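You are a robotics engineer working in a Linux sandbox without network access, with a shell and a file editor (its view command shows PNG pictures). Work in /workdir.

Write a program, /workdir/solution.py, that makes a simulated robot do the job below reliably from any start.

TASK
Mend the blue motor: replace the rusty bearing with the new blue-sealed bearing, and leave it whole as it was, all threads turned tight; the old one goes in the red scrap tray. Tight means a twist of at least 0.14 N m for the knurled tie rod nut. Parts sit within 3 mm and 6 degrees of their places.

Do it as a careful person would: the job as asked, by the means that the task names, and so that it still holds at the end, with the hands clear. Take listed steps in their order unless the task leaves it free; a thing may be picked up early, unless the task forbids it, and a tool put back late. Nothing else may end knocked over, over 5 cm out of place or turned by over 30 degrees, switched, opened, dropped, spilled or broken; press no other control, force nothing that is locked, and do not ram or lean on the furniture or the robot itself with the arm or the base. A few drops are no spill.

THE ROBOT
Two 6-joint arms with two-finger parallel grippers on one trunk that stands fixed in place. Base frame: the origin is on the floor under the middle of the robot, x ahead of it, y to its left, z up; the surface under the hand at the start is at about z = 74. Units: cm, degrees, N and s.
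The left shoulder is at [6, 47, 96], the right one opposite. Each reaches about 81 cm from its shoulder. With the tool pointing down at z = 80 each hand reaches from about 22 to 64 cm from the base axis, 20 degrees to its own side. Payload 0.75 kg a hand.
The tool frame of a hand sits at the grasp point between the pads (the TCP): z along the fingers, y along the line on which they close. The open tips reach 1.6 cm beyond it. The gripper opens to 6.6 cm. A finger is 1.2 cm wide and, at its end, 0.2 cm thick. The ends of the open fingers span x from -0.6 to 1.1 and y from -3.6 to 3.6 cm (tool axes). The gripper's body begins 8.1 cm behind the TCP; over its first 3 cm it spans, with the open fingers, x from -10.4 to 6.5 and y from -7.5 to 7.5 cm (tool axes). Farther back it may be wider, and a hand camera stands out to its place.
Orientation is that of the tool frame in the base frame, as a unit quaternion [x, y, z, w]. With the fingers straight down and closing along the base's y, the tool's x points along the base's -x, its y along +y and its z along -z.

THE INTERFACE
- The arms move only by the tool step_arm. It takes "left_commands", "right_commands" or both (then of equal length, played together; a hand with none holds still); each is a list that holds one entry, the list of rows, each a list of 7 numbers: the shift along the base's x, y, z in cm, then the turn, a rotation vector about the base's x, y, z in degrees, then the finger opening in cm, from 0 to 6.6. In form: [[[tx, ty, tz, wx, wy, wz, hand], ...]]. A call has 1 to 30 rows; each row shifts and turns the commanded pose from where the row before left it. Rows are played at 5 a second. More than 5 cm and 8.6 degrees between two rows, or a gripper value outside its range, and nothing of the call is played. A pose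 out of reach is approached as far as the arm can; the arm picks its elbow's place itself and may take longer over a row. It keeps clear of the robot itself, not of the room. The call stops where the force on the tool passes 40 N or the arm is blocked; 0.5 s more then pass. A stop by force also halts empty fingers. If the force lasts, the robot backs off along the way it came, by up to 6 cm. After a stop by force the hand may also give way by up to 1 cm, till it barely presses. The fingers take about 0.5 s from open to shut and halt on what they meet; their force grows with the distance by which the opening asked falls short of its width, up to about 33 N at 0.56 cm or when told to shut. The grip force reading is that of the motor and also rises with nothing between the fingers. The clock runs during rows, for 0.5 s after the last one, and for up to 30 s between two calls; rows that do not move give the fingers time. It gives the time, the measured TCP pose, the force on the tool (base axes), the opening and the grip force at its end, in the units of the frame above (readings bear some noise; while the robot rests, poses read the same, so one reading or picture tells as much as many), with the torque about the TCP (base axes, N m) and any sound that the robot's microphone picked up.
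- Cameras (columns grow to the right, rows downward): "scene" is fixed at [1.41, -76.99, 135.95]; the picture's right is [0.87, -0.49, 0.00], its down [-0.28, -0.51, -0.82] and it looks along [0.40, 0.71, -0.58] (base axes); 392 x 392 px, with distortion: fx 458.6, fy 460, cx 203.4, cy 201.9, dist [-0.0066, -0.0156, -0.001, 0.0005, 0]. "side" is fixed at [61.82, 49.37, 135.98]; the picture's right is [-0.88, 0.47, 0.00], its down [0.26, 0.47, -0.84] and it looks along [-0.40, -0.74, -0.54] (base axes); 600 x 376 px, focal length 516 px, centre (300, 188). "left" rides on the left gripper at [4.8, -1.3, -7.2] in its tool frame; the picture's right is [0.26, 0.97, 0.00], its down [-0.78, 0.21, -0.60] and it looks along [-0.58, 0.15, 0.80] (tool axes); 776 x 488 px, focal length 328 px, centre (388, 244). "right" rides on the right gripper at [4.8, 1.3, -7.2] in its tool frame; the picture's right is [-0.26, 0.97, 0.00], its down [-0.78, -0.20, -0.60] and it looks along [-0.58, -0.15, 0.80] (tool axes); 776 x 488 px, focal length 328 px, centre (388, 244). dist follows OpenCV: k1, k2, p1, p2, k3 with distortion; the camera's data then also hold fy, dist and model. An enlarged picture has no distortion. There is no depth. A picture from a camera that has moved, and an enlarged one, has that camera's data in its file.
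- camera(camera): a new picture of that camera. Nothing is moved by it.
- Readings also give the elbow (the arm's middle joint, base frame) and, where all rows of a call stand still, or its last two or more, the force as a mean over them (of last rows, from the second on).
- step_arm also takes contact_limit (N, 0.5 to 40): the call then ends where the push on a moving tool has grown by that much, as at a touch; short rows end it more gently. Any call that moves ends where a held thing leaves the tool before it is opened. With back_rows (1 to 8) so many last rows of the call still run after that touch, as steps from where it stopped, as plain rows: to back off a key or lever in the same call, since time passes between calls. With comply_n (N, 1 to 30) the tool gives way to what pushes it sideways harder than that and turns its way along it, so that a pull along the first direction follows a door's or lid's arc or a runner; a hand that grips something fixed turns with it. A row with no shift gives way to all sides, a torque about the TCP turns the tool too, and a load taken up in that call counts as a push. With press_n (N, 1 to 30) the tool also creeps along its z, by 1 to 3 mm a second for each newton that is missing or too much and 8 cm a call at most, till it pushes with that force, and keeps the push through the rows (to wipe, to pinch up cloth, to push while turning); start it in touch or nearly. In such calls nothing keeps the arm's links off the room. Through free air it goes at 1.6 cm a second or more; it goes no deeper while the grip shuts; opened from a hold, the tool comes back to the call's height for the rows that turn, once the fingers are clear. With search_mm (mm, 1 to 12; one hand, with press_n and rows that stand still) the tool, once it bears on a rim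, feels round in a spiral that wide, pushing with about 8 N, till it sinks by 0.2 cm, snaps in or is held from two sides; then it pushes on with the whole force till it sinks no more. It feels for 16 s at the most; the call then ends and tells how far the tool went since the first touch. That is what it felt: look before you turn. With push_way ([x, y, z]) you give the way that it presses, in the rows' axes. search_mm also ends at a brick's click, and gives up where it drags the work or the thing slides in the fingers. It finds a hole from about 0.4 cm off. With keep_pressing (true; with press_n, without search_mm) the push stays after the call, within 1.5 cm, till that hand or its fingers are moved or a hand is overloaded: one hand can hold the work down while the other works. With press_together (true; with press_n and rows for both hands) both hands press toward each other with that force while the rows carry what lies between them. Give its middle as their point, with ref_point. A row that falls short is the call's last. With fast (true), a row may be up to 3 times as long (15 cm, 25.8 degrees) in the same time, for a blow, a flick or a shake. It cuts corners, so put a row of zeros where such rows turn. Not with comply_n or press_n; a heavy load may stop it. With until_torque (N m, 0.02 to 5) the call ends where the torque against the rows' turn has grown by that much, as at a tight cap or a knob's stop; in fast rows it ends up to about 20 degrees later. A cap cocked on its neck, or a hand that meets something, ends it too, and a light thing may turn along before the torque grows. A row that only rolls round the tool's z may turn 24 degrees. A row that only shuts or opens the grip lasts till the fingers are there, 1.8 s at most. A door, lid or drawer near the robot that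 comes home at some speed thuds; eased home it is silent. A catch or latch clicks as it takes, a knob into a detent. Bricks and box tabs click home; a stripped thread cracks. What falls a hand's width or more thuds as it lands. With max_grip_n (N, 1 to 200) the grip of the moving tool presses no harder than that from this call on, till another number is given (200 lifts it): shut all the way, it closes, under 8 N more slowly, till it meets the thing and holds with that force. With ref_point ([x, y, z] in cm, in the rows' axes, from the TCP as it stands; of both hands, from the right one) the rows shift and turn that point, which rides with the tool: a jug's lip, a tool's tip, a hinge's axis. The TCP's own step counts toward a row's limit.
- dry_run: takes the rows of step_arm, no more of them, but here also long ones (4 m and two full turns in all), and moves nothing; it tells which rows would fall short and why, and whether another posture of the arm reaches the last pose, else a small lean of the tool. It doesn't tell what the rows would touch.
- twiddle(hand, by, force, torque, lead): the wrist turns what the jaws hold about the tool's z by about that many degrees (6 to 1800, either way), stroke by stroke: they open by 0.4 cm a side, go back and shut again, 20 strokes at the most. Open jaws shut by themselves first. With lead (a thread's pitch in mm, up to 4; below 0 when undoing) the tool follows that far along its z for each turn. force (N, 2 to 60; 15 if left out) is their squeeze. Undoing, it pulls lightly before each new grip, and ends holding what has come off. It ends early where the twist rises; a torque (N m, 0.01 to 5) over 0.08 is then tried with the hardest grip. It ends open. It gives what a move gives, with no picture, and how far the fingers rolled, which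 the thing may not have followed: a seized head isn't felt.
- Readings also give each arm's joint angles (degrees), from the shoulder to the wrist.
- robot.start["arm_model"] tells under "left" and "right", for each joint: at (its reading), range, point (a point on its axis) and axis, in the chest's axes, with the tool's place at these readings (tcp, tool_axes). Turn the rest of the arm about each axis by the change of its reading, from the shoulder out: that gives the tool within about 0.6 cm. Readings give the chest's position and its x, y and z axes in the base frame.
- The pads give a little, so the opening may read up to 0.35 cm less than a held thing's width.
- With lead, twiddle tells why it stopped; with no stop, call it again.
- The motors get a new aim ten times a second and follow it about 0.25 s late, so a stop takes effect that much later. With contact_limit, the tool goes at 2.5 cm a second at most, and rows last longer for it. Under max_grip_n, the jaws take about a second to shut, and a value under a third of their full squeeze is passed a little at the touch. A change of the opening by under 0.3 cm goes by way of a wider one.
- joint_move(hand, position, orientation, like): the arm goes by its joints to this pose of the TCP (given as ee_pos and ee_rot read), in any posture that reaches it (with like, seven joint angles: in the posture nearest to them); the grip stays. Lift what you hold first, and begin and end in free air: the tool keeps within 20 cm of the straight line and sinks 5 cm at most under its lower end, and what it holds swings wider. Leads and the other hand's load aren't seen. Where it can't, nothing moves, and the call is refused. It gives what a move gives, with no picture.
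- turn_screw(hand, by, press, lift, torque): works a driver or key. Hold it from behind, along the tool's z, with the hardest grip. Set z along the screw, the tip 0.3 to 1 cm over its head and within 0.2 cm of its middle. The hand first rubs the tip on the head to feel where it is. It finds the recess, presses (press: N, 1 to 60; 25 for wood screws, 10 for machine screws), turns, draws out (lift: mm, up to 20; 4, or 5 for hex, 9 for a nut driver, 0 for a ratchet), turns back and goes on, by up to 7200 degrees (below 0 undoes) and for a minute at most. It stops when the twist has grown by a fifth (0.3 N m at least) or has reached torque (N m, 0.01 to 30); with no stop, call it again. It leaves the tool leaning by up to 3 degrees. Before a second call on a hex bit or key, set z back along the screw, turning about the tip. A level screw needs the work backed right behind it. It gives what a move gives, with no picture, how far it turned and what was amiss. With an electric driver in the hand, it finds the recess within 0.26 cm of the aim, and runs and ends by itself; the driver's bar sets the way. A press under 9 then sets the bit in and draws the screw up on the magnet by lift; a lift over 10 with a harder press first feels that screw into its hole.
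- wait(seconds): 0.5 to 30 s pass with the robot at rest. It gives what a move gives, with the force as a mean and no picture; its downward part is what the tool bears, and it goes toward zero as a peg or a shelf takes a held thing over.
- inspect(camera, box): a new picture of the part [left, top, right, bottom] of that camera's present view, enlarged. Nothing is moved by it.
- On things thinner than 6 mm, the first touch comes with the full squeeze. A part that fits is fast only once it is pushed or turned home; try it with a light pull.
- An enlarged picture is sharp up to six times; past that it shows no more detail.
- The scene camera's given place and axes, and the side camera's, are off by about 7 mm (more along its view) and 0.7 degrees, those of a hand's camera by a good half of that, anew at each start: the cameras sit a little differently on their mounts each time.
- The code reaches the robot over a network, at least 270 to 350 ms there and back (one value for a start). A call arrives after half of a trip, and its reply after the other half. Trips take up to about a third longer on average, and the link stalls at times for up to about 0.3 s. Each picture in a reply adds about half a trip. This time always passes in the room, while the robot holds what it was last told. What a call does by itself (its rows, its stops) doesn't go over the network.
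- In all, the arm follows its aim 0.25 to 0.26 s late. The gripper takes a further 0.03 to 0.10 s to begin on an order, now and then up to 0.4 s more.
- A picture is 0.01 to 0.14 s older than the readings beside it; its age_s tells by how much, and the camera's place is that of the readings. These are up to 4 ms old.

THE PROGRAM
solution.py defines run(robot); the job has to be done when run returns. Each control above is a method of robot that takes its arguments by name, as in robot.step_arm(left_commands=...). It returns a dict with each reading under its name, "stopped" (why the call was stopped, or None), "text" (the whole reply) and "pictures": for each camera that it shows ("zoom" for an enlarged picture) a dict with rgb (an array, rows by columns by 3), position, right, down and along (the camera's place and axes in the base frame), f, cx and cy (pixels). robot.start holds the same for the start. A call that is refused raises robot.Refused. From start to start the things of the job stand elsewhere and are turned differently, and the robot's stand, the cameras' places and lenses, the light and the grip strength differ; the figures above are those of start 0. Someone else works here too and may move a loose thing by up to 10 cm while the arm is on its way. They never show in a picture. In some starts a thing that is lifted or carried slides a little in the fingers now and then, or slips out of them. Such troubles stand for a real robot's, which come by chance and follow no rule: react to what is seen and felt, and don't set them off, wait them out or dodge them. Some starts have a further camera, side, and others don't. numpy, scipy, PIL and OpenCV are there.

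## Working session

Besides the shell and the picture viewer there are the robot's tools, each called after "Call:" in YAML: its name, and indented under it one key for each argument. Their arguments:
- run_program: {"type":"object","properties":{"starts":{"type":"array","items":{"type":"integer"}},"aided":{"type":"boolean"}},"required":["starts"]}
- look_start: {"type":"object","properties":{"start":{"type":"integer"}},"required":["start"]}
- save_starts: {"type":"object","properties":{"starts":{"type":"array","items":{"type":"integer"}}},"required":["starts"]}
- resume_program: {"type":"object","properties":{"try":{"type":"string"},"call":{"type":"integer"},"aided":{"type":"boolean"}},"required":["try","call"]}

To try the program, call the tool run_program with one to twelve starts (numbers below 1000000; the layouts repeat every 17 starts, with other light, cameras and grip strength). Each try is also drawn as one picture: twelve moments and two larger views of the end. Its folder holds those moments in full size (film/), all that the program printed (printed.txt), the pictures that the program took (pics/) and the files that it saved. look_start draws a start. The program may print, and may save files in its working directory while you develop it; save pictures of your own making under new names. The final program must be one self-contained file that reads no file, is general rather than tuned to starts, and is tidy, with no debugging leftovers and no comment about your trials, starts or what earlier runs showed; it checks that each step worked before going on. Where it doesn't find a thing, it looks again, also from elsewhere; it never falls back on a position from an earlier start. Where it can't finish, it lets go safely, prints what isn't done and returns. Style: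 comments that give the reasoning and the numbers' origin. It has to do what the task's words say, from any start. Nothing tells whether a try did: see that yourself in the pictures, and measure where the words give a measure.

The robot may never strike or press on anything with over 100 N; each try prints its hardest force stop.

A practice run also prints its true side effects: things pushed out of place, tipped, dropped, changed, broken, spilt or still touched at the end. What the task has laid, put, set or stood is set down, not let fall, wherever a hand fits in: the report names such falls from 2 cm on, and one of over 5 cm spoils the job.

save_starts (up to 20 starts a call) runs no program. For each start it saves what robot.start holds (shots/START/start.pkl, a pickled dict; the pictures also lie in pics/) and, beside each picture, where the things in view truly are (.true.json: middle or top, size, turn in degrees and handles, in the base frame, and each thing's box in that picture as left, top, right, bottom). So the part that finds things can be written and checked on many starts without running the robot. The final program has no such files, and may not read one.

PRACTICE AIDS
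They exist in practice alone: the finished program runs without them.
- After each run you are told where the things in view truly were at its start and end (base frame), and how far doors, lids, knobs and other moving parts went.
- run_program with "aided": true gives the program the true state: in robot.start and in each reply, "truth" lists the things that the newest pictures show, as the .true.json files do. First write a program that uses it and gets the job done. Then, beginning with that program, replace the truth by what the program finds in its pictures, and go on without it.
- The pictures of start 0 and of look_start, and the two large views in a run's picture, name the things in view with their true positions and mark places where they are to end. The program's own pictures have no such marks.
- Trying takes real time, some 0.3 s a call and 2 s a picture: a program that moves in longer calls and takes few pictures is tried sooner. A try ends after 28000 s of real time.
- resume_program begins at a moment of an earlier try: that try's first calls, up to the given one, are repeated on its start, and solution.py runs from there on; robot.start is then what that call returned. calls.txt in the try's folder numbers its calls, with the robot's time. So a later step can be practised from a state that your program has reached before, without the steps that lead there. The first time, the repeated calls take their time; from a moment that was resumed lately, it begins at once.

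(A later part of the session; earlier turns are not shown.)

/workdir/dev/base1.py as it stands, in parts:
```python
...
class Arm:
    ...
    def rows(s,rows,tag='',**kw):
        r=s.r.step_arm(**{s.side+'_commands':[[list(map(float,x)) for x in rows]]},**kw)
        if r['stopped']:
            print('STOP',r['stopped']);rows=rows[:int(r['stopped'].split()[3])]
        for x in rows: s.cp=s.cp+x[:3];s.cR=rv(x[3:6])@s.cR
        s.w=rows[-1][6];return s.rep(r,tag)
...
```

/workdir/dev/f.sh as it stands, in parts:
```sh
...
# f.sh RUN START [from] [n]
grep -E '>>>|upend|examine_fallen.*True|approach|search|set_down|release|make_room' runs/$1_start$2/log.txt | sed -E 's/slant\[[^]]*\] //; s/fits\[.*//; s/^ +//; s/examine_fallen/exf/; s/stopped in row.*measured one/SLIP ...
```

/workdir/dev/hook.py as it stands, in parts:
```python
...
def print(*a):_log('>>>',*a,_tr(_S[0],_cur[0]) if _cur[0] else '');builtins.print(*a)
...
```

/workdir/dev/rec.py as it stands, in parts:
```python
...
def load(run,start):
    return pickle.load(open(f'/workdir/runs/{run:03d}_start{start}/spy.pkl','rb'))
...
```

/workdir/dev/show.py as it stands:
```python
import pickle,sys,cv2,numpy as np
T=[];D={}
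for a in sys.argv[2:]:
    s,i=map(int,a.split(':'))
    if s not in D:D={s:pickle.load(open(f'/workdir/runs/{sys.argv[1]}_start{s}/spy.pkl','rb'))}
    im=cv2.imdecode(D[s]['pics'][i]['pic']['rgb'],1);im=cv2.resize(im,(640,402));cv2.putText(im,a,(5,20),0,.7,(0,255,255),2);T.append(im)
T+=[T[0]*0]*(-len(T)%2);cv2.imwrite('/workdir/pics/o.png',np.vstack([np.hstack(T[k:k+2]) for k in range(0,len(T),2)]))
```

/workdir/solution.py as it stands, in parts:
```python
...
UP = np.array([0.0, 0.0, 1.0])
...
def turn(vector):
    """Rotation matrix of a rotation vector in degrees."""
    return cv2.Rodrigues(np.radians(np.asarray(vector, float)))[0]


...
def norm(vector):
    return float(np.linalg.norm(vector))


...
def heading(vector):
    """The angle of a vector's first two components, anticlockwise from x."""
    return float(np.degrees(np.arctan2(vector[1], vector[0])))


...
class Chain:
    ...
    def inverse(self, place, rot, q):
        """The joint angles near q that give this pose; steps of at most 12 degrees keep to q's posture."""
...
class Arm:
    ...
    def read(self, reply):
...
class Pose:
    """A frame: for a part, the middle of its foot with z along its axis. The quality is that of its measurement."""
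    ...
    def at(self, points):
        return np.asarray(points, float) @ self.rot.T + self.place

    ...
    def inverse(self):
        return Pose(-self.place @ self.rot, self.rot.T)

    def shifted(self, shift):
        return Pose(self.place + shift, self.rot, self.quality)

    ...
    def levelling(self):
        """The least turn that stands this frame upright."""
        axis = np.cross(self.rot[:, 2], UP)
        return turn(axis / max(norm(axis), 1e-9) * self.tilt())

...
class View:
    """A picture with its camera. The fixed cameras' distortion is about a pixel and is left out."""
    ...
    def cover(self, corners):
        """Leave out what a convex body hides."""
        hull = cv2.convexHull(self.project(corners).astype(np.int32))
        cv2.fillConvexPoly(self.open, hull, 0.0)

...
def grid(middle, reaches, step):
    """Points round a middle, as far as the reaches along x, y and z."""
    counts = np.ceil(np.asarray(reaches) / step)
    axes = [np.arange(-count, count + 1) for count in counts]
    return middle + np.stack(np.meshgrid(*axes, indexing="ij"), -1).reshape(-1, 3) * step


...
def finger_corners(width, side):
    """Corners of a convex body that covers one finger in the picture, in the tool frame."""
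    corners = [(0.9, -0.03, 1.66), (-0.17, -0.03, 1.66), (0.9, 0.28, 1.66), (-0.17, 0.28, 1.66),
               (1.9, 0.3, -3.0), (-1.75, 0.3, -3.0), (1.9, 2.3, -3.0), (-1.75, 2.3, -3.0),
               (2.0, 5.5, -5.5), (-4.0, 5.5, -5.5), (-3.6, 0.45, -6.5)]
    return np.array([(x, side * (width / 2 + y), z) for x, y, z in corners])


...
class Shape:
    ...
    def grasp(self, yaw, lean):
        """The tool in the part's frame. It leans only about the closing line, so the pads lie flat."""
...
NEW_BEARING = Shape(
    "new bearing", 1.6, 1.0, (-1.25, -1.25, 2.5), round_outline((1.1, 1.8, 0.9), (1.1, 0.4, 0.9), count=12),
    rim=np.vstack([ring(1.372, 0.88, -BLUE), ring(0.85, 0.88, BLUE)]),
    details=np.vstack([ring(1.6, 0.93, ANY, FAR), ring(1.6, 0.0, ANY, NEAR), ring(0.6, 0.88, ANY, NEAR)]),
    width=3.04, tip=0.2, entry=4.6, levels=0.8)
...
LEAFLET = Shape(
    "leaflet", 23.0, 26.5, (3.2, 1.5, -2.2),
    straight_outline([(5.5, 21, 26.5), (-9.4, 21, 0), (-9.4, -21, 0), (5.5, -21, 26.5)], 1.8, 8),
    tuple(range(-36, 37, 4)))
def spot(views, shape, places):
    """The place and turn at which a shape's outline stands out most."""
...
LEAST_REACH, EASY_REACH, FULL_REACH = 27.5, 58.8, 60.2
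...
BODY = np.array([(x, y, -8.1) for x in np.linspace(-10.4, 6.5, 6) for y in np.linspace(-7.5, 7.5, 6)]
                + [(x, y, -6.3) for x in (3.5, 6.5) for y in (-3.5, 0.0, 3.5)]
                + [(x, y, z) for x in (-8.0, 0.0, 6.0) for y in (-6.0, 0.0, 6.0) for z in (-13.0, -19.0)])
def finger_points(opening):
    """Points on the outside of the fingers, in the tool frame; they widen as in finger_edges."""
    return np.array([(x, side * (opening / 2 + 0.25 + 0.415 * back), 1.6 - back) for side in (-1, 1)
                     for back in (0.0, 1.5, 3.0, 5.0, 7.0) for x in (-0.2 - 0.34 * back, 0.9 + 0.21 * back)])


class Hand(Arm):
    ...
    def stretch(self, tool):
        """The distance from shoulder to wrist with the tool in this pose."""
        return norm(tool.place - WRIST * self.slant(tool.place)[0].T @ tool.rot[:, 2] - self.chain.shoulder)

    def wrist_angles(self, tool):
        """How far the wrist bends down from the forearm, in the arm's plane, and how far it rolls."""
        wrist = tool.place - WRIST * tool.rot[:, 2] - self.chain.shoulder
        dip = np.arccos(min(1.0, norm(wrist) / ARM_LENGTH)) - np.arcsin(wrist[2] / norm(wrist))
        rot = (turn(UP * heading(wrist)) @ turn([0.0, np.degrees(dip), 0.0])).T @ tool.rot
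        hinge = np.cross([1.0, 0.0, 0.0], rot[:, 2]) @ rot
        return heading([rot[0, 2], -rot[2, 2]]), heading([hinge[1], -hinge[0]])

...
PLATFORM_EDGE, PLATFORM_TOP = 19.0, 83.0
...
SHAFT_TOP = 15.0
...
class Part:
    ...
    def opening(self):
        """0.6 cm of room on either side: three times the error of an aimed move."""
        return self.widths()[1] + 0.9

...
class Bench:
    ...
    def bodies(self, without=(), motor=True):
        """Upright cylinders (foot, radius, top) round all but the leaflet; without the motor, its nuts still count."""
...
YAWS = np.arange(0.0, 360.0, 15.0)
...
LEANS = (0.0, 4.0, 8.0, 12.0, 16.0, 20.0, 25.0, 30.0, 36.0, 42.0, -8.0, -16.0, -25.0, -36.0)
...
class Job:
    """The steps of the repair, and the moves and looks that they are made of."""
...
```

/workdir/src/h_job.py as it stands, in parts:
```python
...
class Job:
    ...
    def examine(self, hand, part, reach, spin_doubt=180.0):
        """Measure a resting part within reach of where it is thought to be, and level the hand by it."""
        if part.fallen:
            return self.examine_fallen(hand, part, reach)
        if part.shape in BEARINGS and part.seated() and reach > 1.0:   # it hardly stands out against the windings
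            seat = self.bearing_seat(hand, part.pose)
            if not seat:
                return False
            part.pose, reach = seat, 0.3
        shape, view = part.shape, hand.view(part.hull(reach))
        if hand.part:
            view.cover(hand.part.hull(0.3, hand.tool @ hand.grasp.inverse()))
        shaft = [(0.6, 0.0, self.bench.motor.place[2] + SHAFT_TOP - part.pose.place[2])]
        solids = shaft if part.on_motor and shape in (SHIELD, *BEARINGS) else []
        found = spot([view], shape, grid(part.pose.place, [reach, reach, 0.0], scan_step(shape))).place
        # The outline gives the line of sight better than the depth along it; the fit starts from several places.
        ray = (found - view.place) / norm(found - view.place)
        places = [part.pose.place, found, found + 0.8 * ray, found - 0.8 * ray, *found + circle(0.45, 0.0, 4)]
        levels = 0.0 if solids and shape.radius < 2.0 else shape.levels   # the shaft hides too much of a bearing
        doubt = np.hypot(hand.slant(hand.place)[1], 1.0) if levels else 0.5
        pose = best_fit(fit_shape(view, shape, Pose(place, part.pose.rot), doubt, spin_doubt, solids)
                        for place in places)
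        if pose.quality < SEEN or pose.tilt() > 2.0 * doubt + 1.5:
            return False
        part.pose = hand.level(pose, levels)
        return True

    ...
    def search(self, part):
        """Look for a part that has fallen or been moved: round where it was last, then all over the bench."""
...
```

View /workdir/runs/035_start166/film.png

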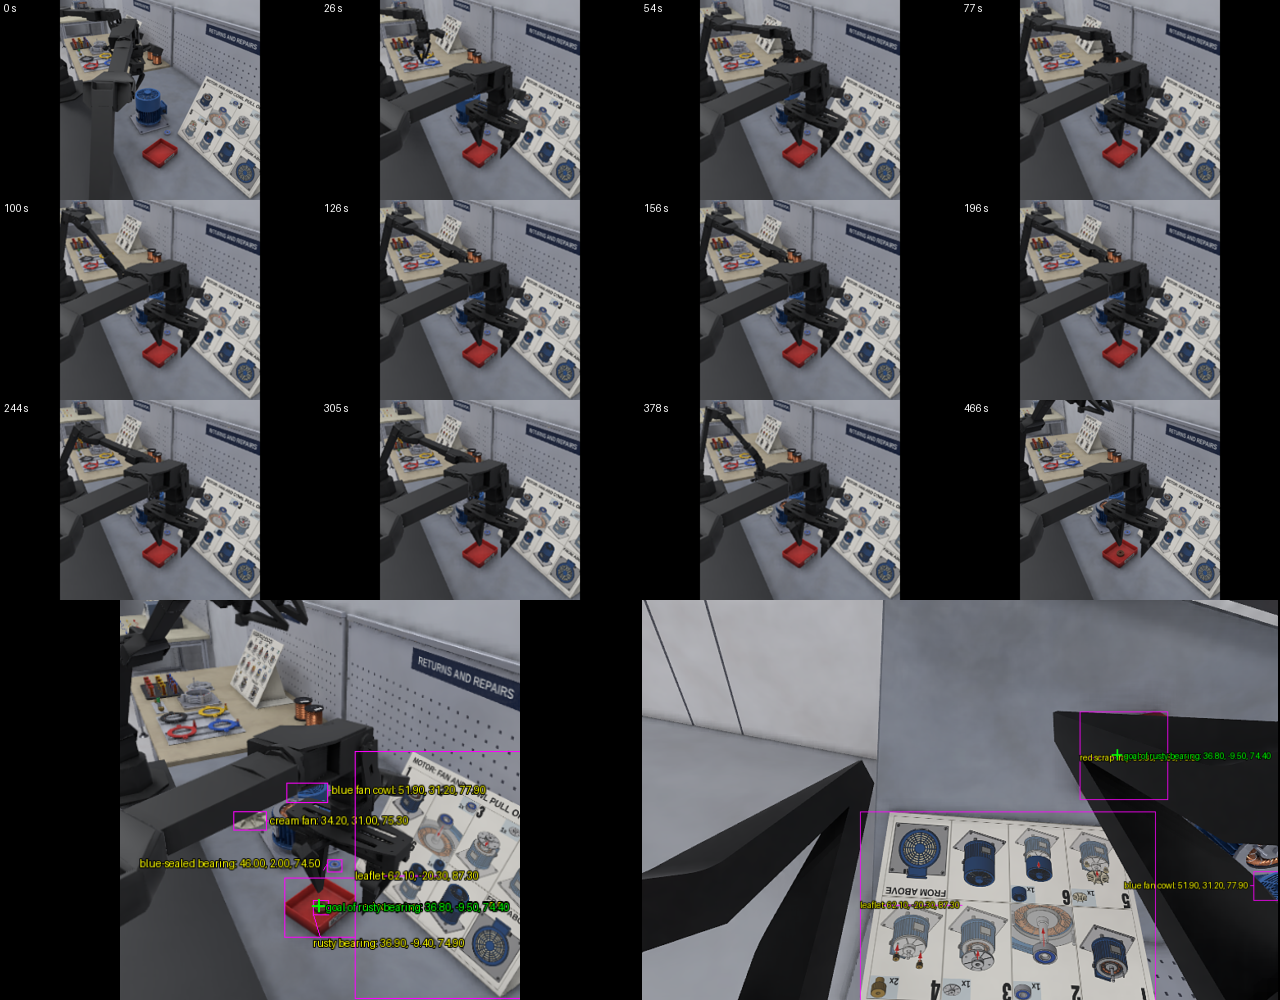

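```bash
cd /workdir && for s in 166 150; do echo "== $s"; sed -E 's/slant\[[^]]*\] //; s/fits\[.*//; s/^ +//; s/examine_fallen/exf/; s/stopped in row.*measured one/SLIP/' runs/035_start$s/log.txt > /tmp/l.txt; grep -E 'survey.*->|sighting (new|scrap)' /tmp/l.txt | cut -c1-330;  grep -A16 'fit \[new' /tmp/l.txt | head -22 | cut -c1-170; done; tail -22 runs/035_start166/spy.txt | cut -c1-150
```

```text
== 166
[19 t31] sighting scrap tray -> [36.6  -8.4  74.14] y24.0 t0.0 q1.83 
[19 t31] sighting new bearing -> [46.83  3.03 74.14] y0.0 t0.0 q0.89 
[19 t31] survey  -> cowl leaflet [ 61.94 -17.1   74.14] y16.0 t0.0 q1.52 tray [36.6  -8.4  74.14] y24.0 t0.0 q1.83 T[36.8, -9.5, 75.5] y22.0 t0 new [46.83  3.03 74.14] y0.0 t0.0 q0.89 cams [(array([ 0.36,  0.2 , -0.58]), np.float64(0.94)), (array([-0.45, -0.11,  0.5 ]), np.float64(0.94))]
[196 t434] fit [new bearing]
[196 t434] make_room [new bearing]
>>> Trying to fit the new bearing: no hand gets at the new bearing T[46.0, 2.0, 74.5] y-57.0 t0
[196 t434] let_go [left]
[198 t439] fit [new bearing]
[198 t439] make_room [new bearing]
>>> Trying to fit the new bearing: no hand gets at the new bearing T[46.0, 2.0, 74.5] y-57.0 t0
[198 t439] let_go [left]
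[200 t443] fit [new bearing]
[200 t443] make_room [new bearing]
>>> Trying to fit the new bearing: no hand gets at the new bearing T[46.0, 2.0, 74.5] y-57.0 t0
[200 t443] let_go [left]
[202 t447] fit [new bearing]
[202 t447] make_room [new bearing]
>>> Trying to fit the new bearing: no hand gets at the new bearing T[46.0, 2.0, 74.5] y-57.0 t0
[202 t447] let_go [left]
[204 t451] fit [new bearing]
[204 t451] make_room [new bearing]
>>> Trying to fit the new bearing: no hand gets at the new bearing T[46.0, 2.0, 74.5] y-57.0 t0
[204 t451] let_go [left]
[206 t455] fit [new bearing]
[206 t455] make_room [new bearing]
== 150
[19 t30] sighting scrap tray -> [33.  -8.4 74.1] y156.0 t0.0 q2.77 
[19 t30] sighting new bearing -> [23.97 21.93 74.1 ] y0.0 t0.0 q1.30 
[19 t30] survey  -> cowl leaflet [ 64.07 -11.61  74.1 ] y12.0 t0.0 q2.82 tray [33.  -8.4 74.1] y156.0 t0.0 q2.77 T[33.1, -8.4, 75.5] y162.0 t0 new [23.97 21.93 74.1 ] y0.0 t0.0 q1.30 cams [(array([-0.27,  0.29,  0.49]), np.float64(1.0)), (array([ 0.03, -0.45,  0.06]), np.float64(0.97))]
[226 t492] sighting new bearing -> [25.6  14.93 74.3 ] y0.0 t0.0 q0.90 
[219 t478] fit [new bearing]
[223 t486] examine new bearing -> False  T[25.9, 14.2, 74.5] y22.0 t0 pic36 
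[223 t486] search [new bearing]
[226 t492] sighting new bearing -> [25.6  14.93 74.3 ] y0.0 t0.0 q0.90 
[227 t492] examine open motor -> True [36.74 15.68 84.36] y-88.8 t0.0 q0.83 T- pic38 
[228 t492] examine new bearing -> False  T[25.9, 14.2, 74.5] y22.0 t0 pic39 
[229 t492] exf new bearing -> False  T[25.9, 14.2, 74.5] y22.0 t0 pic40 
[229 t492] examine new bearing -> False  T[25.9, 14.2, 74.5] y22.0 t0 pic40 
[230 t492] exf new bearing -> True [25.59 14.84 73.5 ] y0.0 t1.8 q0.83 T[25.9, 14.2, 74.5] y22.0 t0 pic41 
[230 t492] examine new bearing -> True [25.59 14.84 73.5 ] y0.0 t1.8 q0.83 T[25.9, 14.2, 74.5] y22.0 t0 pic41 
[230 t492] approach new bearing -> False 
[230 t492] make_room [new bearing]
>>> Trying to fit the new bearing: no hand gets at the new bearing T[25.9, 14.2, 74.5] y22.0 t0
[230 t492] let_go [left]
[232 t500] fit [new bearing]
[232 t500] make_room [new bearing]
>>> Trying to fit the new bearing: no hand gets at the new bearing T[25.9, 14.2, 74.5] y22.0 t0
[232 t500] let_go [left]
[234 t504] fit [new bearing]
[234 t504] make_room [new bearing]
>>> Trying to fit the new bearing: no hand gets at the new bearing T[25.9, 14.2, 74.5] y22.0 t0
[234 t504] let_go [left]
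191 l t426.9 n5 [0.02, 0.11, -0.38, 0.37, -0.1, -0.15] 0.0  -> [37.02, -8.92, 76.52] F[-4.8, 7.8, 6.5] Tz0.02 w3.06 g33.3   T[36.9, -9.4, 74.9] y-111.
192 l t428.7 n4 [0.23, -0.59, 1.73, -1.83, -0.78, 0.25] 4.24  -> [37.06, -9.01, 76.56] F[1.05, -1.47, -1.25] Tz0.05 w4.26 g0.1   T[36.9, -9.4, 74.9] y
193 l t430.5 n5 [-0.13, 0.82, 2.57, -0.73, -0.45, 0.15] 4.24  -> [36.74, -8.4, 78.37] F[7.2, -13.4, -4.5] Tz0.0 w4.26 g0.1   T[36.9, -9.4, 74.9] y-111
194 inspect {'camera': 'left', 'box': [282, 75, 493, 208]} pic28
195 l t433.5 n8 [-1.73, 3.38, 9.6, 1.61, 0.75, -0.08] 4.24  -> [35.32, -5.28, 88.36] F[5.5, -10.4, -2.2] Tz0.0 w4.26 g0.1   T[36.9, -9.4, 74.9] y-111.
196 camera {'camera': 'left'} pic29
197 l t435.9 n4 [0.0, -0.27, -0.52, -0.27, 0.03, -0.35] 4.24  -> [35.33, -5.25, 88.38] F[1.79, -2.74, -0.64] Tz0.0 w4.26 g0.1   T[46.0, 2.0, 74.5] y-5
198 l t438.9 n11 [-0.11, 0.31, 11.92, -1.22, -0.79, 0.25] 4.24  -> [35.42, -5.28, 99.33] F[0.7, 0.7, -4.1] Tz-0.03 w4.26 g0.0   T[46.0, 2.0, 74.5] y-5
199 l t440.8 n4 [0.04, -0.03, -0.91, 0.67, 0.36, 0.14] 4.24  -> [35.43, -5.31, 99.44] F[0.07, 0.32, -1.57] Tz-0.02 w4.26 g0.0   T[46.0, 2.0, 74.5] y-5
200 l t442.8 n6 [0.08, -0.07, 3.45, 0.46, 0.1, 0.15] 4.24  -> [35.45, -5.41, 103.36] F[-6.6, 11.6, -5.1] Tz0.01 w4.26 g0.1   T[46.0, 2.0, 74.5] y-57.0
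201 l t444.8 n4 [-0.12, 0.05, 0.58, -0.67, -0.27, -0.3] 4.24  -> [35.45, -5.39, 103.46] F[-3.86, 6.88, -4.27] Tz0.01 w4.26 g0.1   T[46.0, 2.0, 74.5] y
202 l t446.8 n6 [0.03, -0.04, 3.41, 0.46, 0.34, 0.1] 4.24  -> [35.44, -5.41, 107.49] F[-7.0, 13.4, -6.5] Tz-0.05 w4.26 g0.0   T[46.0, 2.0, 74.5] y-57.
203 l t448.7 n4 [-0.12, 0.17, 0.7, -0.99, -0.55, -0.18] 4.24  -> [35.41, -5.38, 107.76] F[-2.25, 3.55, -2.48] Tz-0.05 w4.26 g0.1   T[46.0, 2.0, 74.5] 
204 l t450.7 n6 [-0.01, -0.0, 3.55, -2.7, -1.49, 0.18] 4.24  -> [35.41, -5.37, 111.8] F[-6.4, 11.8, -6.8] Tz0.03 w4.26 g0.1   T[46.0, 2.0, 74.5] y-57.
205 l t452.6 n4 [-0.09, 0.15, 0.76, -0.81, -0.36, -0.05] 4.24  -> [35.4, -5.36, 112.14] F[-4.22, 7.17, -5.36] Tz0.01 w4.26 g0.0   T[46.0, 2.0, 74.5] y
206 l t454.6 n6 [-0.29, 0.5, 4.92, -6.26, -3.73, 0.19] 4.24  -> [35.28, -5.24, 116.3] F[3.7, -8.0, 1.9] Tz0.04 w4.26 g0.0   T[46.0, 2.0, 74.5] y-57.0 
207 l t456.5 n4 [0.1, -0.27, -0.39, 0.1, 0.23, -0.16] 4.24  -> [35.37, -5.38, 116.12] F[3.42, -5.82, 2.36] Tz0.0 w4.26 g0.1   T[46.0, 2.0, 74.5] y-57.
208 l t458.5 n6 [-0.24, 0.43, 5.05, -7.31, -4.08, 0.22] 4.24  -> [35.28, -5.2, 120.98] F[7.6, -13.0, 8.3] Tz-0.07 w4.26 g0.0   T[46.0, 2.0, 74.5] y-57
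209 l t460.1 n4 [0.18, -0.27, -0.31, -0.19, 0.03, 0.12] 4.24  -> [35.3, -5.26, 121.05] F[2.93, -4.57, 3.08] Tz0.03 w4.26 g0.0   T[46.0, 2.0, 74.5] y-5
210 l t462.2 n6 [-0.31, 0.51, 4.59, -6.95, -3.98, 0.11] 4.24  -> [35.22, -5.04, 125.07] F[2.9, -5.7, 2.1] Tz-0.01 w4.26 g0.0   T[46.0, 2.0, 74.5] y-57
211 l t463.8 n4 [0.18, -0.24, -0.46, 0.18, 0.25, 0.11] 4.24  -> [35.24, -5.08, 125.17] F[0.16, -0.5, -2.05] Tz0.04 w4.26 g0.1   T[46.0, 2.0, 74.5] y-5
212 l t465.9 n6 [-0.42, 0.72, 5.27, -8.18, -4.59, 0.18] 4.24  -> [34.88, -4.37, 130.86] F[4.3, -7.0, 6.3] Tz0.01 w4.26 g0.1   T[46.0, 2.0, 74.5] y-57.
```

```bash
cd /workdir && cat > dev/t9.py <<'EOF'
import pickle,sys,time,collections
src=open('/workdir/solution.py').read().split("exec(compile")[0];exec(src)
np.set_printoptions(suppress=True,precision=1,linewidth=200)
class R:
    Refused=Exception
r=R();r.start=pickle.load(open('/workdir/shots/0/start.pkl','rb'))
J=Job(r)
def why(part):
    b=J.bench;rows=[]
    for h in J.hands:
      for lean in LEANS:
        for yaw in YAWS:
            tool=part.pose@part.shape.grasp(yaw,lean)
            top=b.motor.place[2]+SHAFT_TOP+2+part.shape.tip+1.6
            st=h.stretch(tool),h.stretch(tool.shifted(UP*(top-tool.place[2])))
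            bend,roll=h.wrist_angles(tool)
            if max(st)>EASY_REACH or min(st)<LEAST_REACH or abs(roll)>140 or not 12<bend<115:continue
            body,fing=tool.at(BODY),tool.at(finger_points(part.opening()));P=np.vstack([fing,body])
            g={}
            for k,(f,ra,t) in enumerate(b.bodies([part,b.tray])):g['m%.1f'%ra]=np.maximum(np.linalg.norm((P-f)[:,:2],axis=1)-ra,P[:,2]-t).min()
            pl=np.maximum(P[:,0]-PLATFORM_EDGE,P[:,2]-PLATFORM_TOP);g['plat']=np.maximum(pl,pl/4).min()
            x,y,z=np.abs(b.tray.pose.inverse().at(P)).T;g['tray']=np.maximum(np.abs(np.maximum(x-6,y-5))-.8,z-3).min()
            x,y,z=b.leaflet.inverse().at(P).T;g['leaf']=np.maximum(.49*z-.87*(x+10),np.abs(y)-23).min()
            g['table']=body[:,2].min()-b.motor.place[2]-.8
            rows.append((min(g.values()),h.side,lean,yaw,round(roll),round(max(st),1),{k:round(float(v),1) for k,v in g.items() if v<1}))
    for x in sorted(rows,key=lambda x:-x[0])[:6]:print('%.2f'%x[0],*x[1:])
if __name__=='__main__':
  for m,bg,leaf,ly,tray,ty in(((41.94,15.3),(46.83,3.03),(61.94,-17.1),16,(36.6,-8.4),24),((42,15),(46,2),(62.1,-20.3),7,(36.8,-9.5),22),((36.87,15.99),(25.59,14.84),(64.07,-11.61),12,(33,-8.4),156)):
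    b=J.bench;b.motor=Pose([*m,74.1]);b.leaflet=Pose([*leaf,74.1],turn(UP*ly));b.tray.pose=Pose([*tray,74.1],turn(UP*ty));b.new.pose=Pose([*bg,74.1])
    print(m,bg);why(b.new)
EOF
python3 dev/t9.py; python3 dev/show.py 035 166:3 166:4 166:5 166:6
```

```text
(41.94, 15.3) (46.83, 3.03)
-1.05 left 42.0 15.0 101 56.1 {'m10.0': 0.3, 'm9.3': -0.8, 'm6.6': 0.4, 'm4.8': 0.9, 'tray': -0.1, 'leaf': -1.0}
-1.05 right 42.0 15.0 -81 55.2 {'m10.0': 0.3, 'm9.3': -0.8, 'm6.6': 0.4, 'm4.8': 0.9, 'tray': -0.1, 'leaf': -1.0}
-1.09 left 36.0 15.0 94 56.9 {'m10.0': 0.4, 'm9.3': -1.0, 'm6.6': -0.0, 'm4.8': 0.9, 'tray': 0.3, 'leaf': -1.1}
-1.09 right 36.0 15.0 -68 56.7 {'m10.0': 0.4, 'm9.3': -1.0, 'm6.6': -0.0, 'm4.8': 0.9, 'tray': 0.3, 'leaf': -1.1}
-1.12 left 30.0 15.0 87 57.7 {'m10.0': 0.5, 'm9.3': -1.0, 'm6.6': -0.4, 'm4.8': 0.8, 'leaf': -1.1}
-1.12 right 30.0 15.0 -57 58.3 {'m10.0': 0.5, 'm9.3': -1.0, 'm6.6': -0.4, 'm4.8': 0.8, 'leaf': -1.1}
(42, 15) (46, 2)
1.17 right 30.0 60.0 19 55.0 {}
1.14 right 25.0 60.0 15 56.8 {}
1.05 right 30.0 75.0 45 55.9 {}
1.01 right 25.0 75.0 38 57.5 {}
0.62 right 20.0 60.0 13 58.6 {'m9.3': 0.6}
0.49 right 30.0 45.0 -12 54.9 {'m9.3': 0.5}
(36.87, 15.99) (25.59, 14.84)
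-0.25 left 12.0 0.0 82 39.3 {'m10.0': 0.7, 'm4.8': 0.0, 'plat': -0.2}
-0.26 left -8.0 195.0 -91 40.5 {'m10.0': 0.6, 'm9.3': 0.0, 'm6.6': -0.3, 'plat': -0.1}
-0.29 left -8.0 180.0 -106 39.7 {'m10.0': 0.7, 'm9.3': 0.0, 'm6.6': -0.3, 'plat': -0.1}
-0.35 left 16.0 0.0 91 38.6 {'m10.0': 0.7, 'm4.8': 0.6, 'plat': -0.3}
-0.41 left 12.0 15.0 96 40.2 {'m10.0': 0.6, 'm9.3': 1.0, 'm4.8': 0.0, 'plat': -0.4}
-0.41 left 12.0 345.0 65 38.5 {'m10.0': 0.1, 'm9.3': -0.1, 'm4.8': 0.0, 'm1.5': 0.6, 'plat': -0.4}
```

View /workdir/pics/o.png

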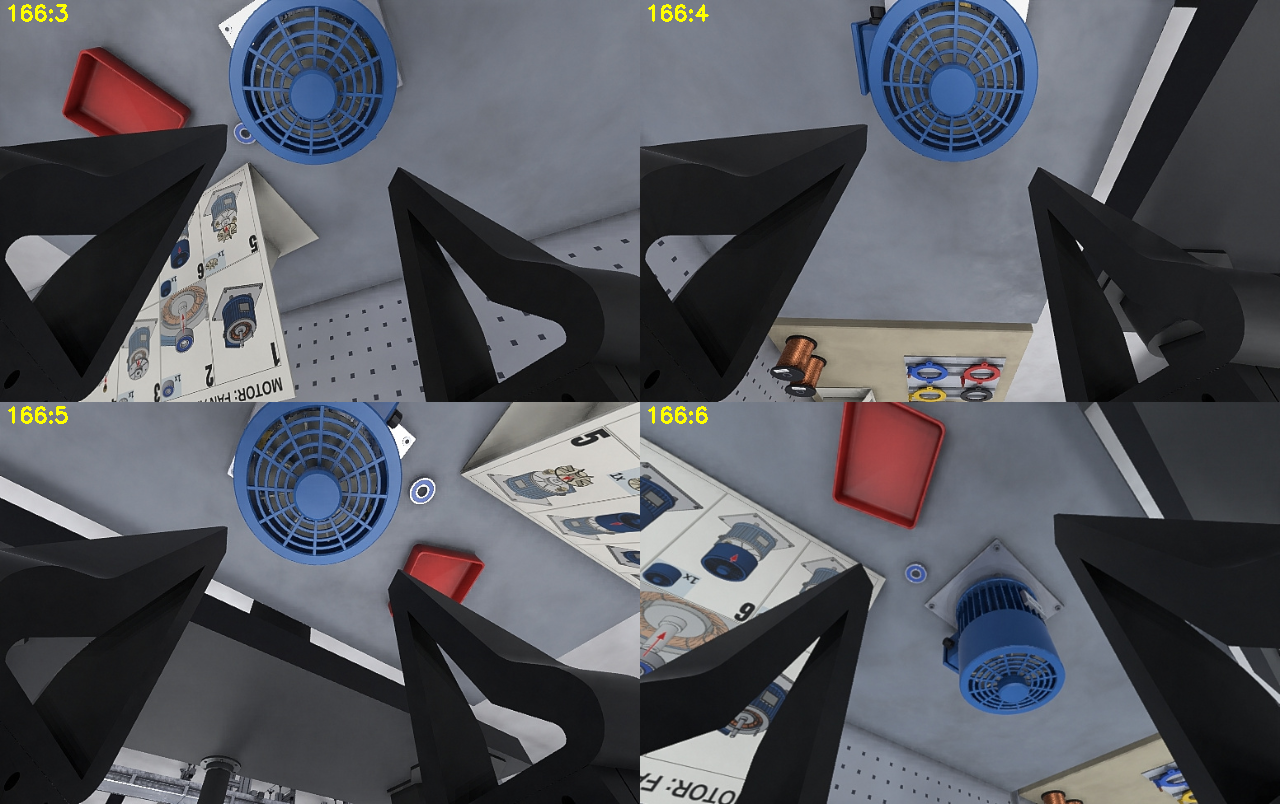

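```bash
cd /workdir && cat > dev/leaf.py <<'EOF'
import glob,re,json,numpy as np,pickle
L={}
for f in glob.glob('/workdir/shots/*/start.pkl'):
    s=int(f.split('/')[-2])
    for j in glob.glob(f.replace('start.pkl','pics/*.true.json')):
        d=json.load(open(j));d=d if isinstance(d,list) else d.get('things',d)
        for t in d:
            if t.get('name')=='leaflet':L[s%17]=t
print({k:(v.get('centre') or v.get('middle'),v.get('yaw',v.get('turn'))) for k,v in sorted(L.items())})
for f in sorted(glob.glob('/workdir/runs/03[1-5]_start*/log.txt')):
    s=int(re.search(r'start(\d+)',f)[1]);t=open(f).read()
    m=re.search(r'survey  -> cowl leaflet \[([^]]*)\] y(\S+) t\S+ q(\S+)',t)
    if not m or s%17 not in L:print(f[14:28],'none');continue
    T=L[s%17];p=np.array(m[1].split(),float);c=np.array(T.get('centre') or T.get('middle'))
    print(f[14:27],s%17,(p-c)[:2].round(1),round(float(m[2])-T.get('yaw',T.get('turn'))-90),m[3],end=' | ')
EOF
python3 dev/leaf.py
```

```text
{0: ([64.3, -22.3, 87.3], -95.0), 5: ([65.5, -3.4, 87.3], -80.0), 6: ([63.4, -10.4, 87.3], -87.0), 7: ([62.5, -17.4, 87.3], -98.0), 8: ([62.5, -22.9, 87.3], -101.0), 13: ([62.1, -20.3, 87.3], -83.0), 14: ([64.2, -11.3, 87.3], -75.0)}
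031_start136/ 0 [-0.1  0.7] 5 2.25 | 031_start137/l none
031_start139/l none
031_start140/l none
031_start141/ 5 [-0.7 -1.5] 2 2.55 | 031_start142/ 6 [-0.4 -0.3] 5 2.84 | 032_start136/ 0 [-0.1  0.7] 5 2.27 | 032_start137/l none
032_start141/ 5 [-0.7 -1.4] 2 2.58 | 032_start143/ 7 [-0.6  0.2] 0 2.10 | 032_start144/ 8 [0.3 0.8] -1 2.38 | 032_start145/l none
032_start146/l none
032_start147/l none
033_start136/ 0 [-0.1  0.7] 5 2.24 | 033_start141/ 5 [-0.7 -1.4] 2 2.49 | 033_start143/ 7 [-0.5  0.2] 0 2.11 | 033_start144/ 8 [0.3 0.8] -1 2.32 | 033_start145/l none
033_start146/l none
033_start147/l none
033_start148/l none
034_start0/lo 0 [-0.   0.7] 1 1.82 | 034_start1/log none
034_start2/log none
034_start3/log none
034_start4/log none
034_start5/lo 5 [-0.8 -0.3] -2 2.33 | 035_start150/ 14 [-0.1 -0.3] -3 2.82 | 035_start151/l none
035_start152/l none
035_start153/ 0 [-0.2 -0.5] 1 2.27 | 035_start154/l none
035_start155/l none
035_start156/l none
035_start157/l none
035_start162/l none
035_start163/l none
035_start164/l none
035_start166/ 13 [-0.2  3.2] 9 1.52 | 
```

```bash
cd /workdir && cat > dev/leaf2.py <<'EOF'
import pickle,sys,json,glob
exec(open('/workdir/solution.py').read().split("exec(compile")[0])
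np.set_printoptions(suppress=True,precision=1,linewidth=200)
def views(run,s):
    D=pickle.load(open(f'/workdir/runs/{run}_start{s}/spy.pkl','rb'))
    out=[];cam={};sl={}
    for f in D['fits']:
        side=D['pics'][f['pic']]['cam']
        if side not in cam:cam[side]=Pose(*f['tool']).inverse()@Pose(*f['camera'])
    first={}
    for f in D['fits']:
        side=D['pics'][f['pic']]['cam']
        if f['shape']=='cowl' and side not in first and f['pose'][2]>.6:first[side]=f
    for i,p in enumerate(D['pics'][:10]):
        q=dict(p['pic']);q['rgb']=cv2.imdecode(q['rgb'],1)[...,::-1]
        if p['cam'] in('scene','side'):out.append((p['cam'],View(q),None));continue
        if abs(q['f']-328)>25 or any(f['pic']==i for f in D['fits']):continue
        side=p['cam'];c=[c for c in D['calls'] if c['n']<p['n']][-1]['r']
        raw=Pose(c[side+'_ee_pos'],Rotation.from_quat(c[side+'_ee_rot']).as_matrix())
        f=first[side];S=Pose(*f['pose']).levelling()
        vs=[]
        for tool in (Pose(raw.place,S@raw.rot),raw):
            v=View(q,tool@cam[side])
            for k in(-1,1):v.cover(tool.at(finger_corners(6.6,k)))
            vs.append(v)
        out.append((side,*vs))
    T={t['name']:t for p in D['pics'][:10] for t in p['truth']}
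    return out,T
if __name__=='__main__':
  for s in sys.argv[2:]:
    V,T=views(sys.argv[1],s);m=np.r_[T['blue fan cowl']['centre'][:2],74]
    if 'leaflet' not in T:print(s,'no leaflet');continue
    L=T['leaflet'];G=grid(m+[26,0,0],[18,45,0],1.2);B=np.array(T['blue-sealed bearing']['centre'])
    def rep(n,vs):
        p=spot(vs,LEAFLET,G);b=spot(vs,NEW_BEARING,grid(np.r_[B[:2],74],[4,4,0],.2))
        print(s,n,'leaf',(p.place-L['centre'])[:2],round(heading(p.rot[:,0])-L['yaw']-90),'q%.2f'%p.quality,' bearing',(b.place-B)[:2],'q%.2f'%b.quality)
    for n,v,r in V:rep(n,[v])
    rep('last raw',[V[-1][2]]);rep('all as run',[v for n,v,r in V[:-1]]+[V[-1][2]]);rep('all levelled',[v for n,v,r in V])
EOF
python3 dev/leaf2.py 035 166 150 164 151
```

```text
166 scene leaf [-0.1 -1.9] 5 q0.60  bearing [ 0.  -1.4] q0.38
166 side leaf [ 2.3 -4.3] 5 q0.62  bearing [-1.2 -1.6] q0.61
166 left leaf [9.5 0.5] 17 q0.54  bearing [0.2 0. ] q0.84
166 left leaf [-9.7 59.3] -39 q0.41  bearing [-4. -4.] q0.00
166 left leaf [-0.1 -1.9] -3 q0.49  bearing [0.  0.4] q0.88
166 right leaf [-3.7 18.5] 5 q0.43  bearing [-0.4  0.8] q1.06
166 last raw leaf [-1.3 14.9] 9 q0.45  bearing [0.8 1. ] q1.06
166 all as run leaf [-0.1  2.9] 9 q1.54  bearing [0.  0.2] q1.38
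166 all levelled leaf [-1.3  0.5] 1 q1.70  bearing [0.  0.4] q1.55
150 scene leaf [ 2.4 -2.5] -3 q0.94  bearing [ 1.4 -0.6] q0.43
150 side leaf [ 0.  -1.3] 1 q1.00  bearing [-0.4  0.4] q0.16
150 left leaf [ 0.  -1.3] -3 q0.89  bearing [-4. -4.] q0.00
150 left leaf [-16.8  50.3] -47 q0.45  bearing [0.2 1. ] q1.06
150 left leaf [-18.    4.7] 17 q0.39  bearing [-0.2  1.2] q0.79
150 right leaf [-3.6 21.5] -39 q0.42  bearing [1.4 0. ] q0.48
150 last raw leaf [-4.8 21.5] -47 q0.44  bearing [ 2.  -1.2] q0.48
150 all as run leaf [ 0.  -0.1] -3 q2.65  bearing [0. 1.] q1.81
150 all levelled leaf [ 0.  -0.1] -3 q2.61  bearing [0. 1.] q1.81
164 scene leaf [-1.  -1.4] -2 q0.69  bearing [-1.   0.2] q0.23
164 side leaf [18.2  4.6] 2 q0.69  bearing [0.6 0.8] q0.17
164 left leaf [ 1.4 -0.2] 2 q0.58  bearing [ 2.8 -2.6] q0.02
164 left leaf [-10.6  57.4] -14 q0.41  bearing [-4. -4.] q0.00
164 left leaf [-8.2 11.8] 54 q0.39  bearing [ 0. -1.] q0.96
164 right leaf [-2.2 16.6] 54 q0.37  bearing [-0.2  0.2] q1.07
164 last raw leaf [-2.2 63.4] -10 q0.38  bearing [ 1.4 -0.2] q1.07
164 all as run leaf [0.2 1. ] 2 q1.69  bearing [1.6 0. ] q1.06
164 all levelled leaf [0.2 1. ] 2 q1.98  bearing [-0.4  0.4] q1.01
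151 scene leaf [-1.3 -0.3] -1 q0.82  bearing [-0.4  0.2] q0.33
151 side leaf [-1.3 -0.3] -1 q0.92  bearing [-0.8  0.6] q0.24
151 left leaf [ 1.1 -1.5] -1 q0.83  bearing [ 0.  -0.2] q1.01
151 left leaf [-19.3  56.1] -41 q0.43  bearing [-4. -4.] q0.00
151 left leaf [-18.1   9.3] 15 q0.45  bearing [-0.2 -0.2] q0.85
151 right leaf [-3.7 29.7] -45 q0.41  bearing [4.  0.2] q0.01
151 last raw leaf [-3.7 29.7] -45 q0.40  bearing [ 4.  -1.2] q0.05
151 all as run leaf [-0.1 -0.3] -1 q2.57  bearing [ 0.  -0.2] q2.00
151 all levelled leaf [-0.1 -0.3] -1 q2.63  bearing [ 0.  -0.2] q2.00
```

```bash
cd /workdir && cat > dev/moved.py <<'EOF'
import glob,re,numpy as np
n=0
for f in sorted(glob.glob('/workdir/runs/0[1-3]*_start*/log.txt')):
    t=open(f).read().split('\n')
    if not any('fit [new' in l for l in t) or not any(re.search(r'T\[',l) for l in t):continue
    n+=1;last={};motor=None;slip=set()
    for l in t:
        m=re.search(r'(examine|release|sighting) (cowl|fan|end shield|new bearing|rusty bearing|scrap tray) -> (\S+).*T\[([^]]*)\]',l)
        if 'survey  ->' in l:
            q=re.search(r'new \[([^]]*)\]',l);last['new bearing']=np.array(q[1].split(),float)
        if 'left the' in l or 'SLIP' in l:last={k:v for k,v in last.items() if k not in l and k=='new bearing' and 0}or last;slip=set(last)
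        if not m:continue
        p=np.array(m[4].split(','),float);k=m[2]
        if k=='cowl' and motor is None:motor=p
        if m[1]=='examine' and k in last and k not in slip and p[2]<79 and last[k][2]<79:
            d=np.linalg.norm((p-last[k])[:2])
            if 2.5<d<14:print(f[14:27],k,last[k][:2],'->',p[:2],'%.1f'%d,'from motor %.1f'%np.linalg.norm((p-motor)[:2]),(p-motor)[:2].round(1))
        last[k]=p;slip.discard(k)
print(n,'runs')
EOF
python3 dev/moved.py
```

```text
021_start4/lo new bearing [36.7 -2.2] -> [35.1  2.6] 5.1 from motor 14.0 [-11.9  -7.4]
022_start13/l end shield [51.9 43.2] -> [57.3 40.3] 6.1 from motor 29.6 [15.3 25.3]
025_start34/l new bearing [ 46.6 -11.9] -> [52.1 -6.4] 7.8 from motor 16.4 [15.1 -6.4]
027_start76/l rusty bearing [24.8  9.1] -> [19.4  1. ] 9.7 from motor 19.8 [-17.6  -9. ]
035_start151/ cowl [47.  20.9] -> [56.5 19.7] 9.6 from motor 24.4 [19.5 14.7]
035_start163/ end shield [55.9 34.9] -> [63.  28.5] 9.6 from motor 31.5 [21.  23.5]
52 runs
```

```bash
cd /workdir && sed -E 's/slant\[[^]]*\] //; s/fits\[.*//; s/^ +//; s/examine_fallen/exf/; s/stopped in row.*measured one/STOP/' runs/035_start155/log.txt > /tmp/l.txt; grep -B3 -A12 'remove \[end shield' /tmp/l.txt | head -24 | cut -c1-170; grep -A14 'scrap \[' /tmp/l.txt | head -24| cut -c1-170; grep -B7 -A4 'limit at' runs/035_start155/spy.txt | cut -c1-190;  grep -B7 -A3 'limit at' runs/035_start163/spy.txt | cut -c1-190
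```

```text
[141 t349] sink nut -> 0.42 F[-6.  0. 18.] T[37.2, 47.1, 75.0] y-55.0 t1
[143 t353] release nut -> None F[-0. -1. -5.] T[37.2, 47.1, 75.0] y-55.0 t0
[144 t353] examine nut -> True [37.15 47.07 74.14] y-90.0 t0.0 q0.96 T[37.2, 47.1, 75.0] y-55.0 t0 pic20 
[144 t353] remove [end shield]
[147 t361] examine end shield -> True [37.15 15.   83.75] y89.1 t0.0 q0.69 T[37.0, 15.0, 85.0] y-90.0 t0 pic21 
[149 t364] examine end shield -> True [37.11 15.04 83.91] y88.5 t0.0 q0.80 T[37.0, 15.0, 85.0] y-90.0 t0 pic22 
[150 t366] approach end shield -> True roll -1 lean 0.2 stretch 46.1 miss [-0.01  0.01 -0.07]
! 152 stopped in row 11 (left hand): the force on the tool passed its limit at 55 N (the readings are from after the []
>>> Trying to remove the end shield: the left arm was stopped: STOP T[37.0, 15.0, 85.0] y-90.0 t0
[152 t371] let_go [left]
[155 t377] remove [end shield]
[155 t377] search [end shield]
[157 t379] sighting end shield -> [48.53 11.73 73.93] y0.0 t0.0 q0.52 
[158 t379] examine end shield -> True [37.14 14.99 83.6 ] y89.5 t0.0 q0.75 T[37.0, 15.0, 85.0] y-90.0 t0 pic24 
[160 t383] examine end shield -> True [37.18 15.04 83.78] y89.0 t0.0 q0.70 T[37.0, 15.0, 85.0] y-90.0 t0 pic25 
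[162 t386] examine end shield -> True [37.16 15.05 83.9 ] y88.4 t0.0 q0.77 T[37.0, 15.0, 85.0] y-90.0 t0 pic26 
[163 t388] approach end shield -> True roll -1 lean 0.3 stretch 46.2 miss [-0.02  0.05 -0.07]
[165 t394] set_down [left,[47.1  49.05 73.93] y135.0 t0.0 q1.00]
[173 t410] sink end shield -> 0.06 F[-4.  0. 11.] T[47.3, 49.2, 75.0] y-43.0 t0
[175 t414] release end shield -> None F[ 2. -0. -5.] T[47.3, 49.2, 75.0] y-43.0 t0
[176 t414] examine end shield -> True [47.25 49.13 74.06] y134.9 t0.0 q0.83 T[47.3, 49.2, 75.0] y-43.0 t0 pic27 
[176 t414] scrap [rusty bearing]
[180 t424] examine open motor -> True [37.12 14.99 84.38] y88.5 t0.0 q0.62 T- pic28 
[176 t414] scrap [rusty bearing]
[180 t424] examine open motor -> True [37.12 14.99 84.38] y88.5 t0.0 q0.62 T- pic28 
[181 t424] examine rusty bearing -> True [37.12 15.01 84.42] y88.5 t0.0 q0.85 T[37.0, 15.0, 84.9] y-89.0 t0 pic29 
[183 t427] examine rusty bearing -> True [37.12 15.01 84.38] y88.5 t0.0 q0.83 T[37.0, 15.0, 84.9] y-89.0 t0 pic30 
[184 t430] approach rusty bearing -> True roll -1 lean 0.0 stretch 46.3 miss [ 0.05 -0.01  0.05]
[186 t435] set_down [left,[29.1  -0.95 73.93] y45.0 t0.0 q1.00]
! 188 STOP ['heard: thud']
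>>> Trying to scrap the rusty bearing: the left arm was stopped: STOP T[24.5, -0.9, 75.6] y-87.0 t90
[188 t440] let_go [left]
[191 t446] scrap [rusty bearing]
[191 t446] search [rusty bearing]
[194 t455] sighting rusty bearing -> None 
[197 t459] sighting rusty bearing -> None 
[200 t465] sighting rusty bearing -> None 
[203 t470] sighting rusty bearing -> None 
[206 t474] sighting rusty bearing -> None 
[209 t480] sighting rusty bearing -> None 
[213 t490] sighting rusty bearing -> None 
[214 t490] examine open motor -> True [37.35 14.84 84.09] y88.5 t0.0 q0.75 T- pic38 
[215 t490] examine rusty bearing -> False  T[24.5, -0.9, 75.6] y-87.0 t90 pic39 
[216 t490] exf rusty bearing -> False  T[24.5, -0.9, 75.6] y-87.0 t90 pic40 
[216 t490] examine rusty bearing -> False  T[24.5, -0.9, 75.6] y-87.0 t90 pic40 
[219 t497] sighting rusty bearing -> None 
[220 t497] examine open motor -> True [37.32 14.91 84.02] y88.5 t0.0 q0.71 T- pic42 
145 l t356.6 n10 [-0.4, -0.11, 13.23, 0.21, 0.2, -0.19] 3.27  -> [37.16, 47.0, 92.29] F[0.3, -0.5, -5.0] Tz-0.03 w3.27 g0.0   T[37.0, 15.0, 85.0] y-90.0 t0
146 l t360.7 n16 [-0.12, -32.36, 1.24, 1.2, 0.57, -49.19] 5.32  -> [37.32, 14.88, 93.9] F[-5.4, 6.1, -1.6] Tz0.03 w5.34 g0.1   T[37.0, 15.0, 85.0] y-90.0 t0
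147 inspect {'camera': 'left', 'box': [176, 0, 576, 251]} pic21
148 l t363.5 n6 [-0.06, 0.14, -6.13, -0.05, 0.24, 0.68] 5.32  -> [37.41, 14.78, 88.28] F[0.9, -1.7, 3.1] Tz0.03 w5.34 g0.0   T[37.0, 15.0, 85.0] y-90.0 t0
149 inspect {'camera': 'left', 'box': [125, 0, 622, 312]} pic22
150 l t366.0 n5 [-0.06, 0.05, -1.91, 0.05, 0.36, -1.01] 5.32  -> [37.33, 14.81, 86.29] F[-0.2, -1.7, 3.1] Tz-0.01 w5.34 g0.1   T[37.0, 15.0, 85.0] y-90.0 t0
151 l t368.1 n5 [0.17, -0.18, 0.72, -0.58, -0.82, 0.18] 0.0  -> [37.32, 14.78, 86.26] F[3.04, -3.01, 0.01] Tz0.03 w4.24 g32.5   T[37.0, 15.0, 85.0] y-90.0 t0
152 l t371.0 n12 [0.0, -0.0, 6.66, -0.67, -0.65, -0.18] 0.0  -> [37.24, 14.9, 89.8] F[1.3, -1.3, 1.2] Tz0.0 w0.98 g32.5 stopped in row 11 (left hand): the force on the tool passed its limit 
153 l t372.2 n0  joint_move  -> [37.24, 14.9, 89.8] F[-0.8, 1.1, 0.3] Tz0.01 w0.98 g33.2   T[37.0, 15.0, 85.0] y-90.0 t0
154 l t374.0 n4 [0.0, 0.0, 0.0, 0.0, 0.0, 0.0] 2.18  -> [37.25, 14.89, 89.8] F[2.54, -2.6, -0.23] Tz0.04 w2.19 g0.0   T[37.0, 15.0, 85.0] y-90.0 t0
155 l t376.9 n10 [-0.15, 0.16, 9.99, -0.67, -0.77, -0.28] 2.18  -> [37.24, 14.87, 99.05] F[2.2, -0.5, -3.2] Tz-0.01 w2.19 g0.2   T[37.0, 15.0, 85.0] y-90.0 t0
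156 l t379.0 n5 [-0.05, 0.2, 4.0, -0.81, -0.63, 1.34] 6.6  -> [37.23, 14.99, 102.94] F[1.5, -0.9, -4.2] Tz0.01 w6.57 g0.0   T[37.0, 15.0, 85.0] y-90.0 t0
337 l t675.1 n17 [-0.28, 0.07, -0.06, 0.67, -9.0, -286.19] 0.0 {'max_grip_n': 12.0} -> [41.86, 0.55, 87.36] F[0.4, -1.1, -1.7] Tz0.0 w2.15 g9.8   T[42.2, 0.5, 86.2] y62.0 t13
338 l t679.0 n15 [0.07, -0.09, 0.15, -1.57, 11.25, 285.99] 3.17  -> [41.78, 0.56, 87.44] F[-1.9, 1.7, -0.3] Tz0.0 w3.14 g0.1   T[42.0, 0.5, 86.1] y61.0 t0
339 l t680.4 n3 [0.14, 0.13, 0.52, -0.5, -0.35, 0.15] 3.17  -> [41.82, 0.68, 87.04] F[13.1, -17.3, -0.7] Tz-0.02 w3.14 g0.0   T[42.0, 0.5, 86.1] y61.0 t0
340 l t681.9 n3 [-0.03, -0.26, 0.67, -0.51, -0.4, -0.2] 3.17  -> [41.89, 0.57, 87.93] F[6.5, -7.5, -1.6] Tz-0.02 w3.14 g0.1   T[42.0, 0.5, 86.1] y61.0 t0
341 l t683.3 n3 [-0.19, 0.09, -1.24, 0.7, 0.91, 0.01] 3.17  -> [41.93, 0.54, 87.65] F[4.5, -5.0, 0.8] Tz0.0 w3.14 g0.0   T[42.0, 0.5, 86.1] y61.0 t0
342 l t684.7 n3 [-0.05, 0.03, -0.13, 0.11, 0.15, 0.0] 3.17  -> [41.83, 0.68, 86.89] F[10.3, -13.5, 1.0] Tz0.02 w3.14 g0.0   T[42.0, 0.5, 86.1] y61.0 t0
343 l t686.1 n3 [0.18, -0.06, 1.07, -0.61, -0.85, 0.0] 3.17  -> [41.77, 0.62, 87.44] F[-3.2, 4.7, -3.2] Tz0.01 w3.14 g0.1   T[42.0, 0.5, 86.1] y61.0 t0
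344 l t691.6 n17 [-0.2, 0.25, -1.49, 0.14, -8.05, -285.8] 0.0 {'max_grip_n': 12.0} -> [43.53, 0.57, 87.22] F[0.6, -1.6, -3.6] Tz0.11 w1.44 g3.7 stopped in row 17 (left hand): the force on th
345 l t692.7 n0  joint_move  -> [43.69, 0.64, 87.31] F[8.3, -9.5, 2.1] Tz0.0 w0.01 g3.2   T[42.0, 0.5, 86.1] y-97.0 t0
346 l t694.5 n4 [0.0, 0.0, 0.0, 0.0, 0.0, 0.0] 2.64  -> [43.66, 0.67, 87.34] F[-5.26, 6.88, -1.8] Tz0.0 w2.59 g0.1   T[42.0, 0.5, 86.1] y-98.0 t0
347 l t697.5 n11 [-0.15, 0.44, 11.17, -5.34, -4.1, 0.48] 2.64  -> [43.48, 0.78, 98.38] F[-6.4, 8.3, -4.8] Tz0.01 w2.59 g0.1   T[42.0, 0.5, 86.1] y-98.0 t0
```

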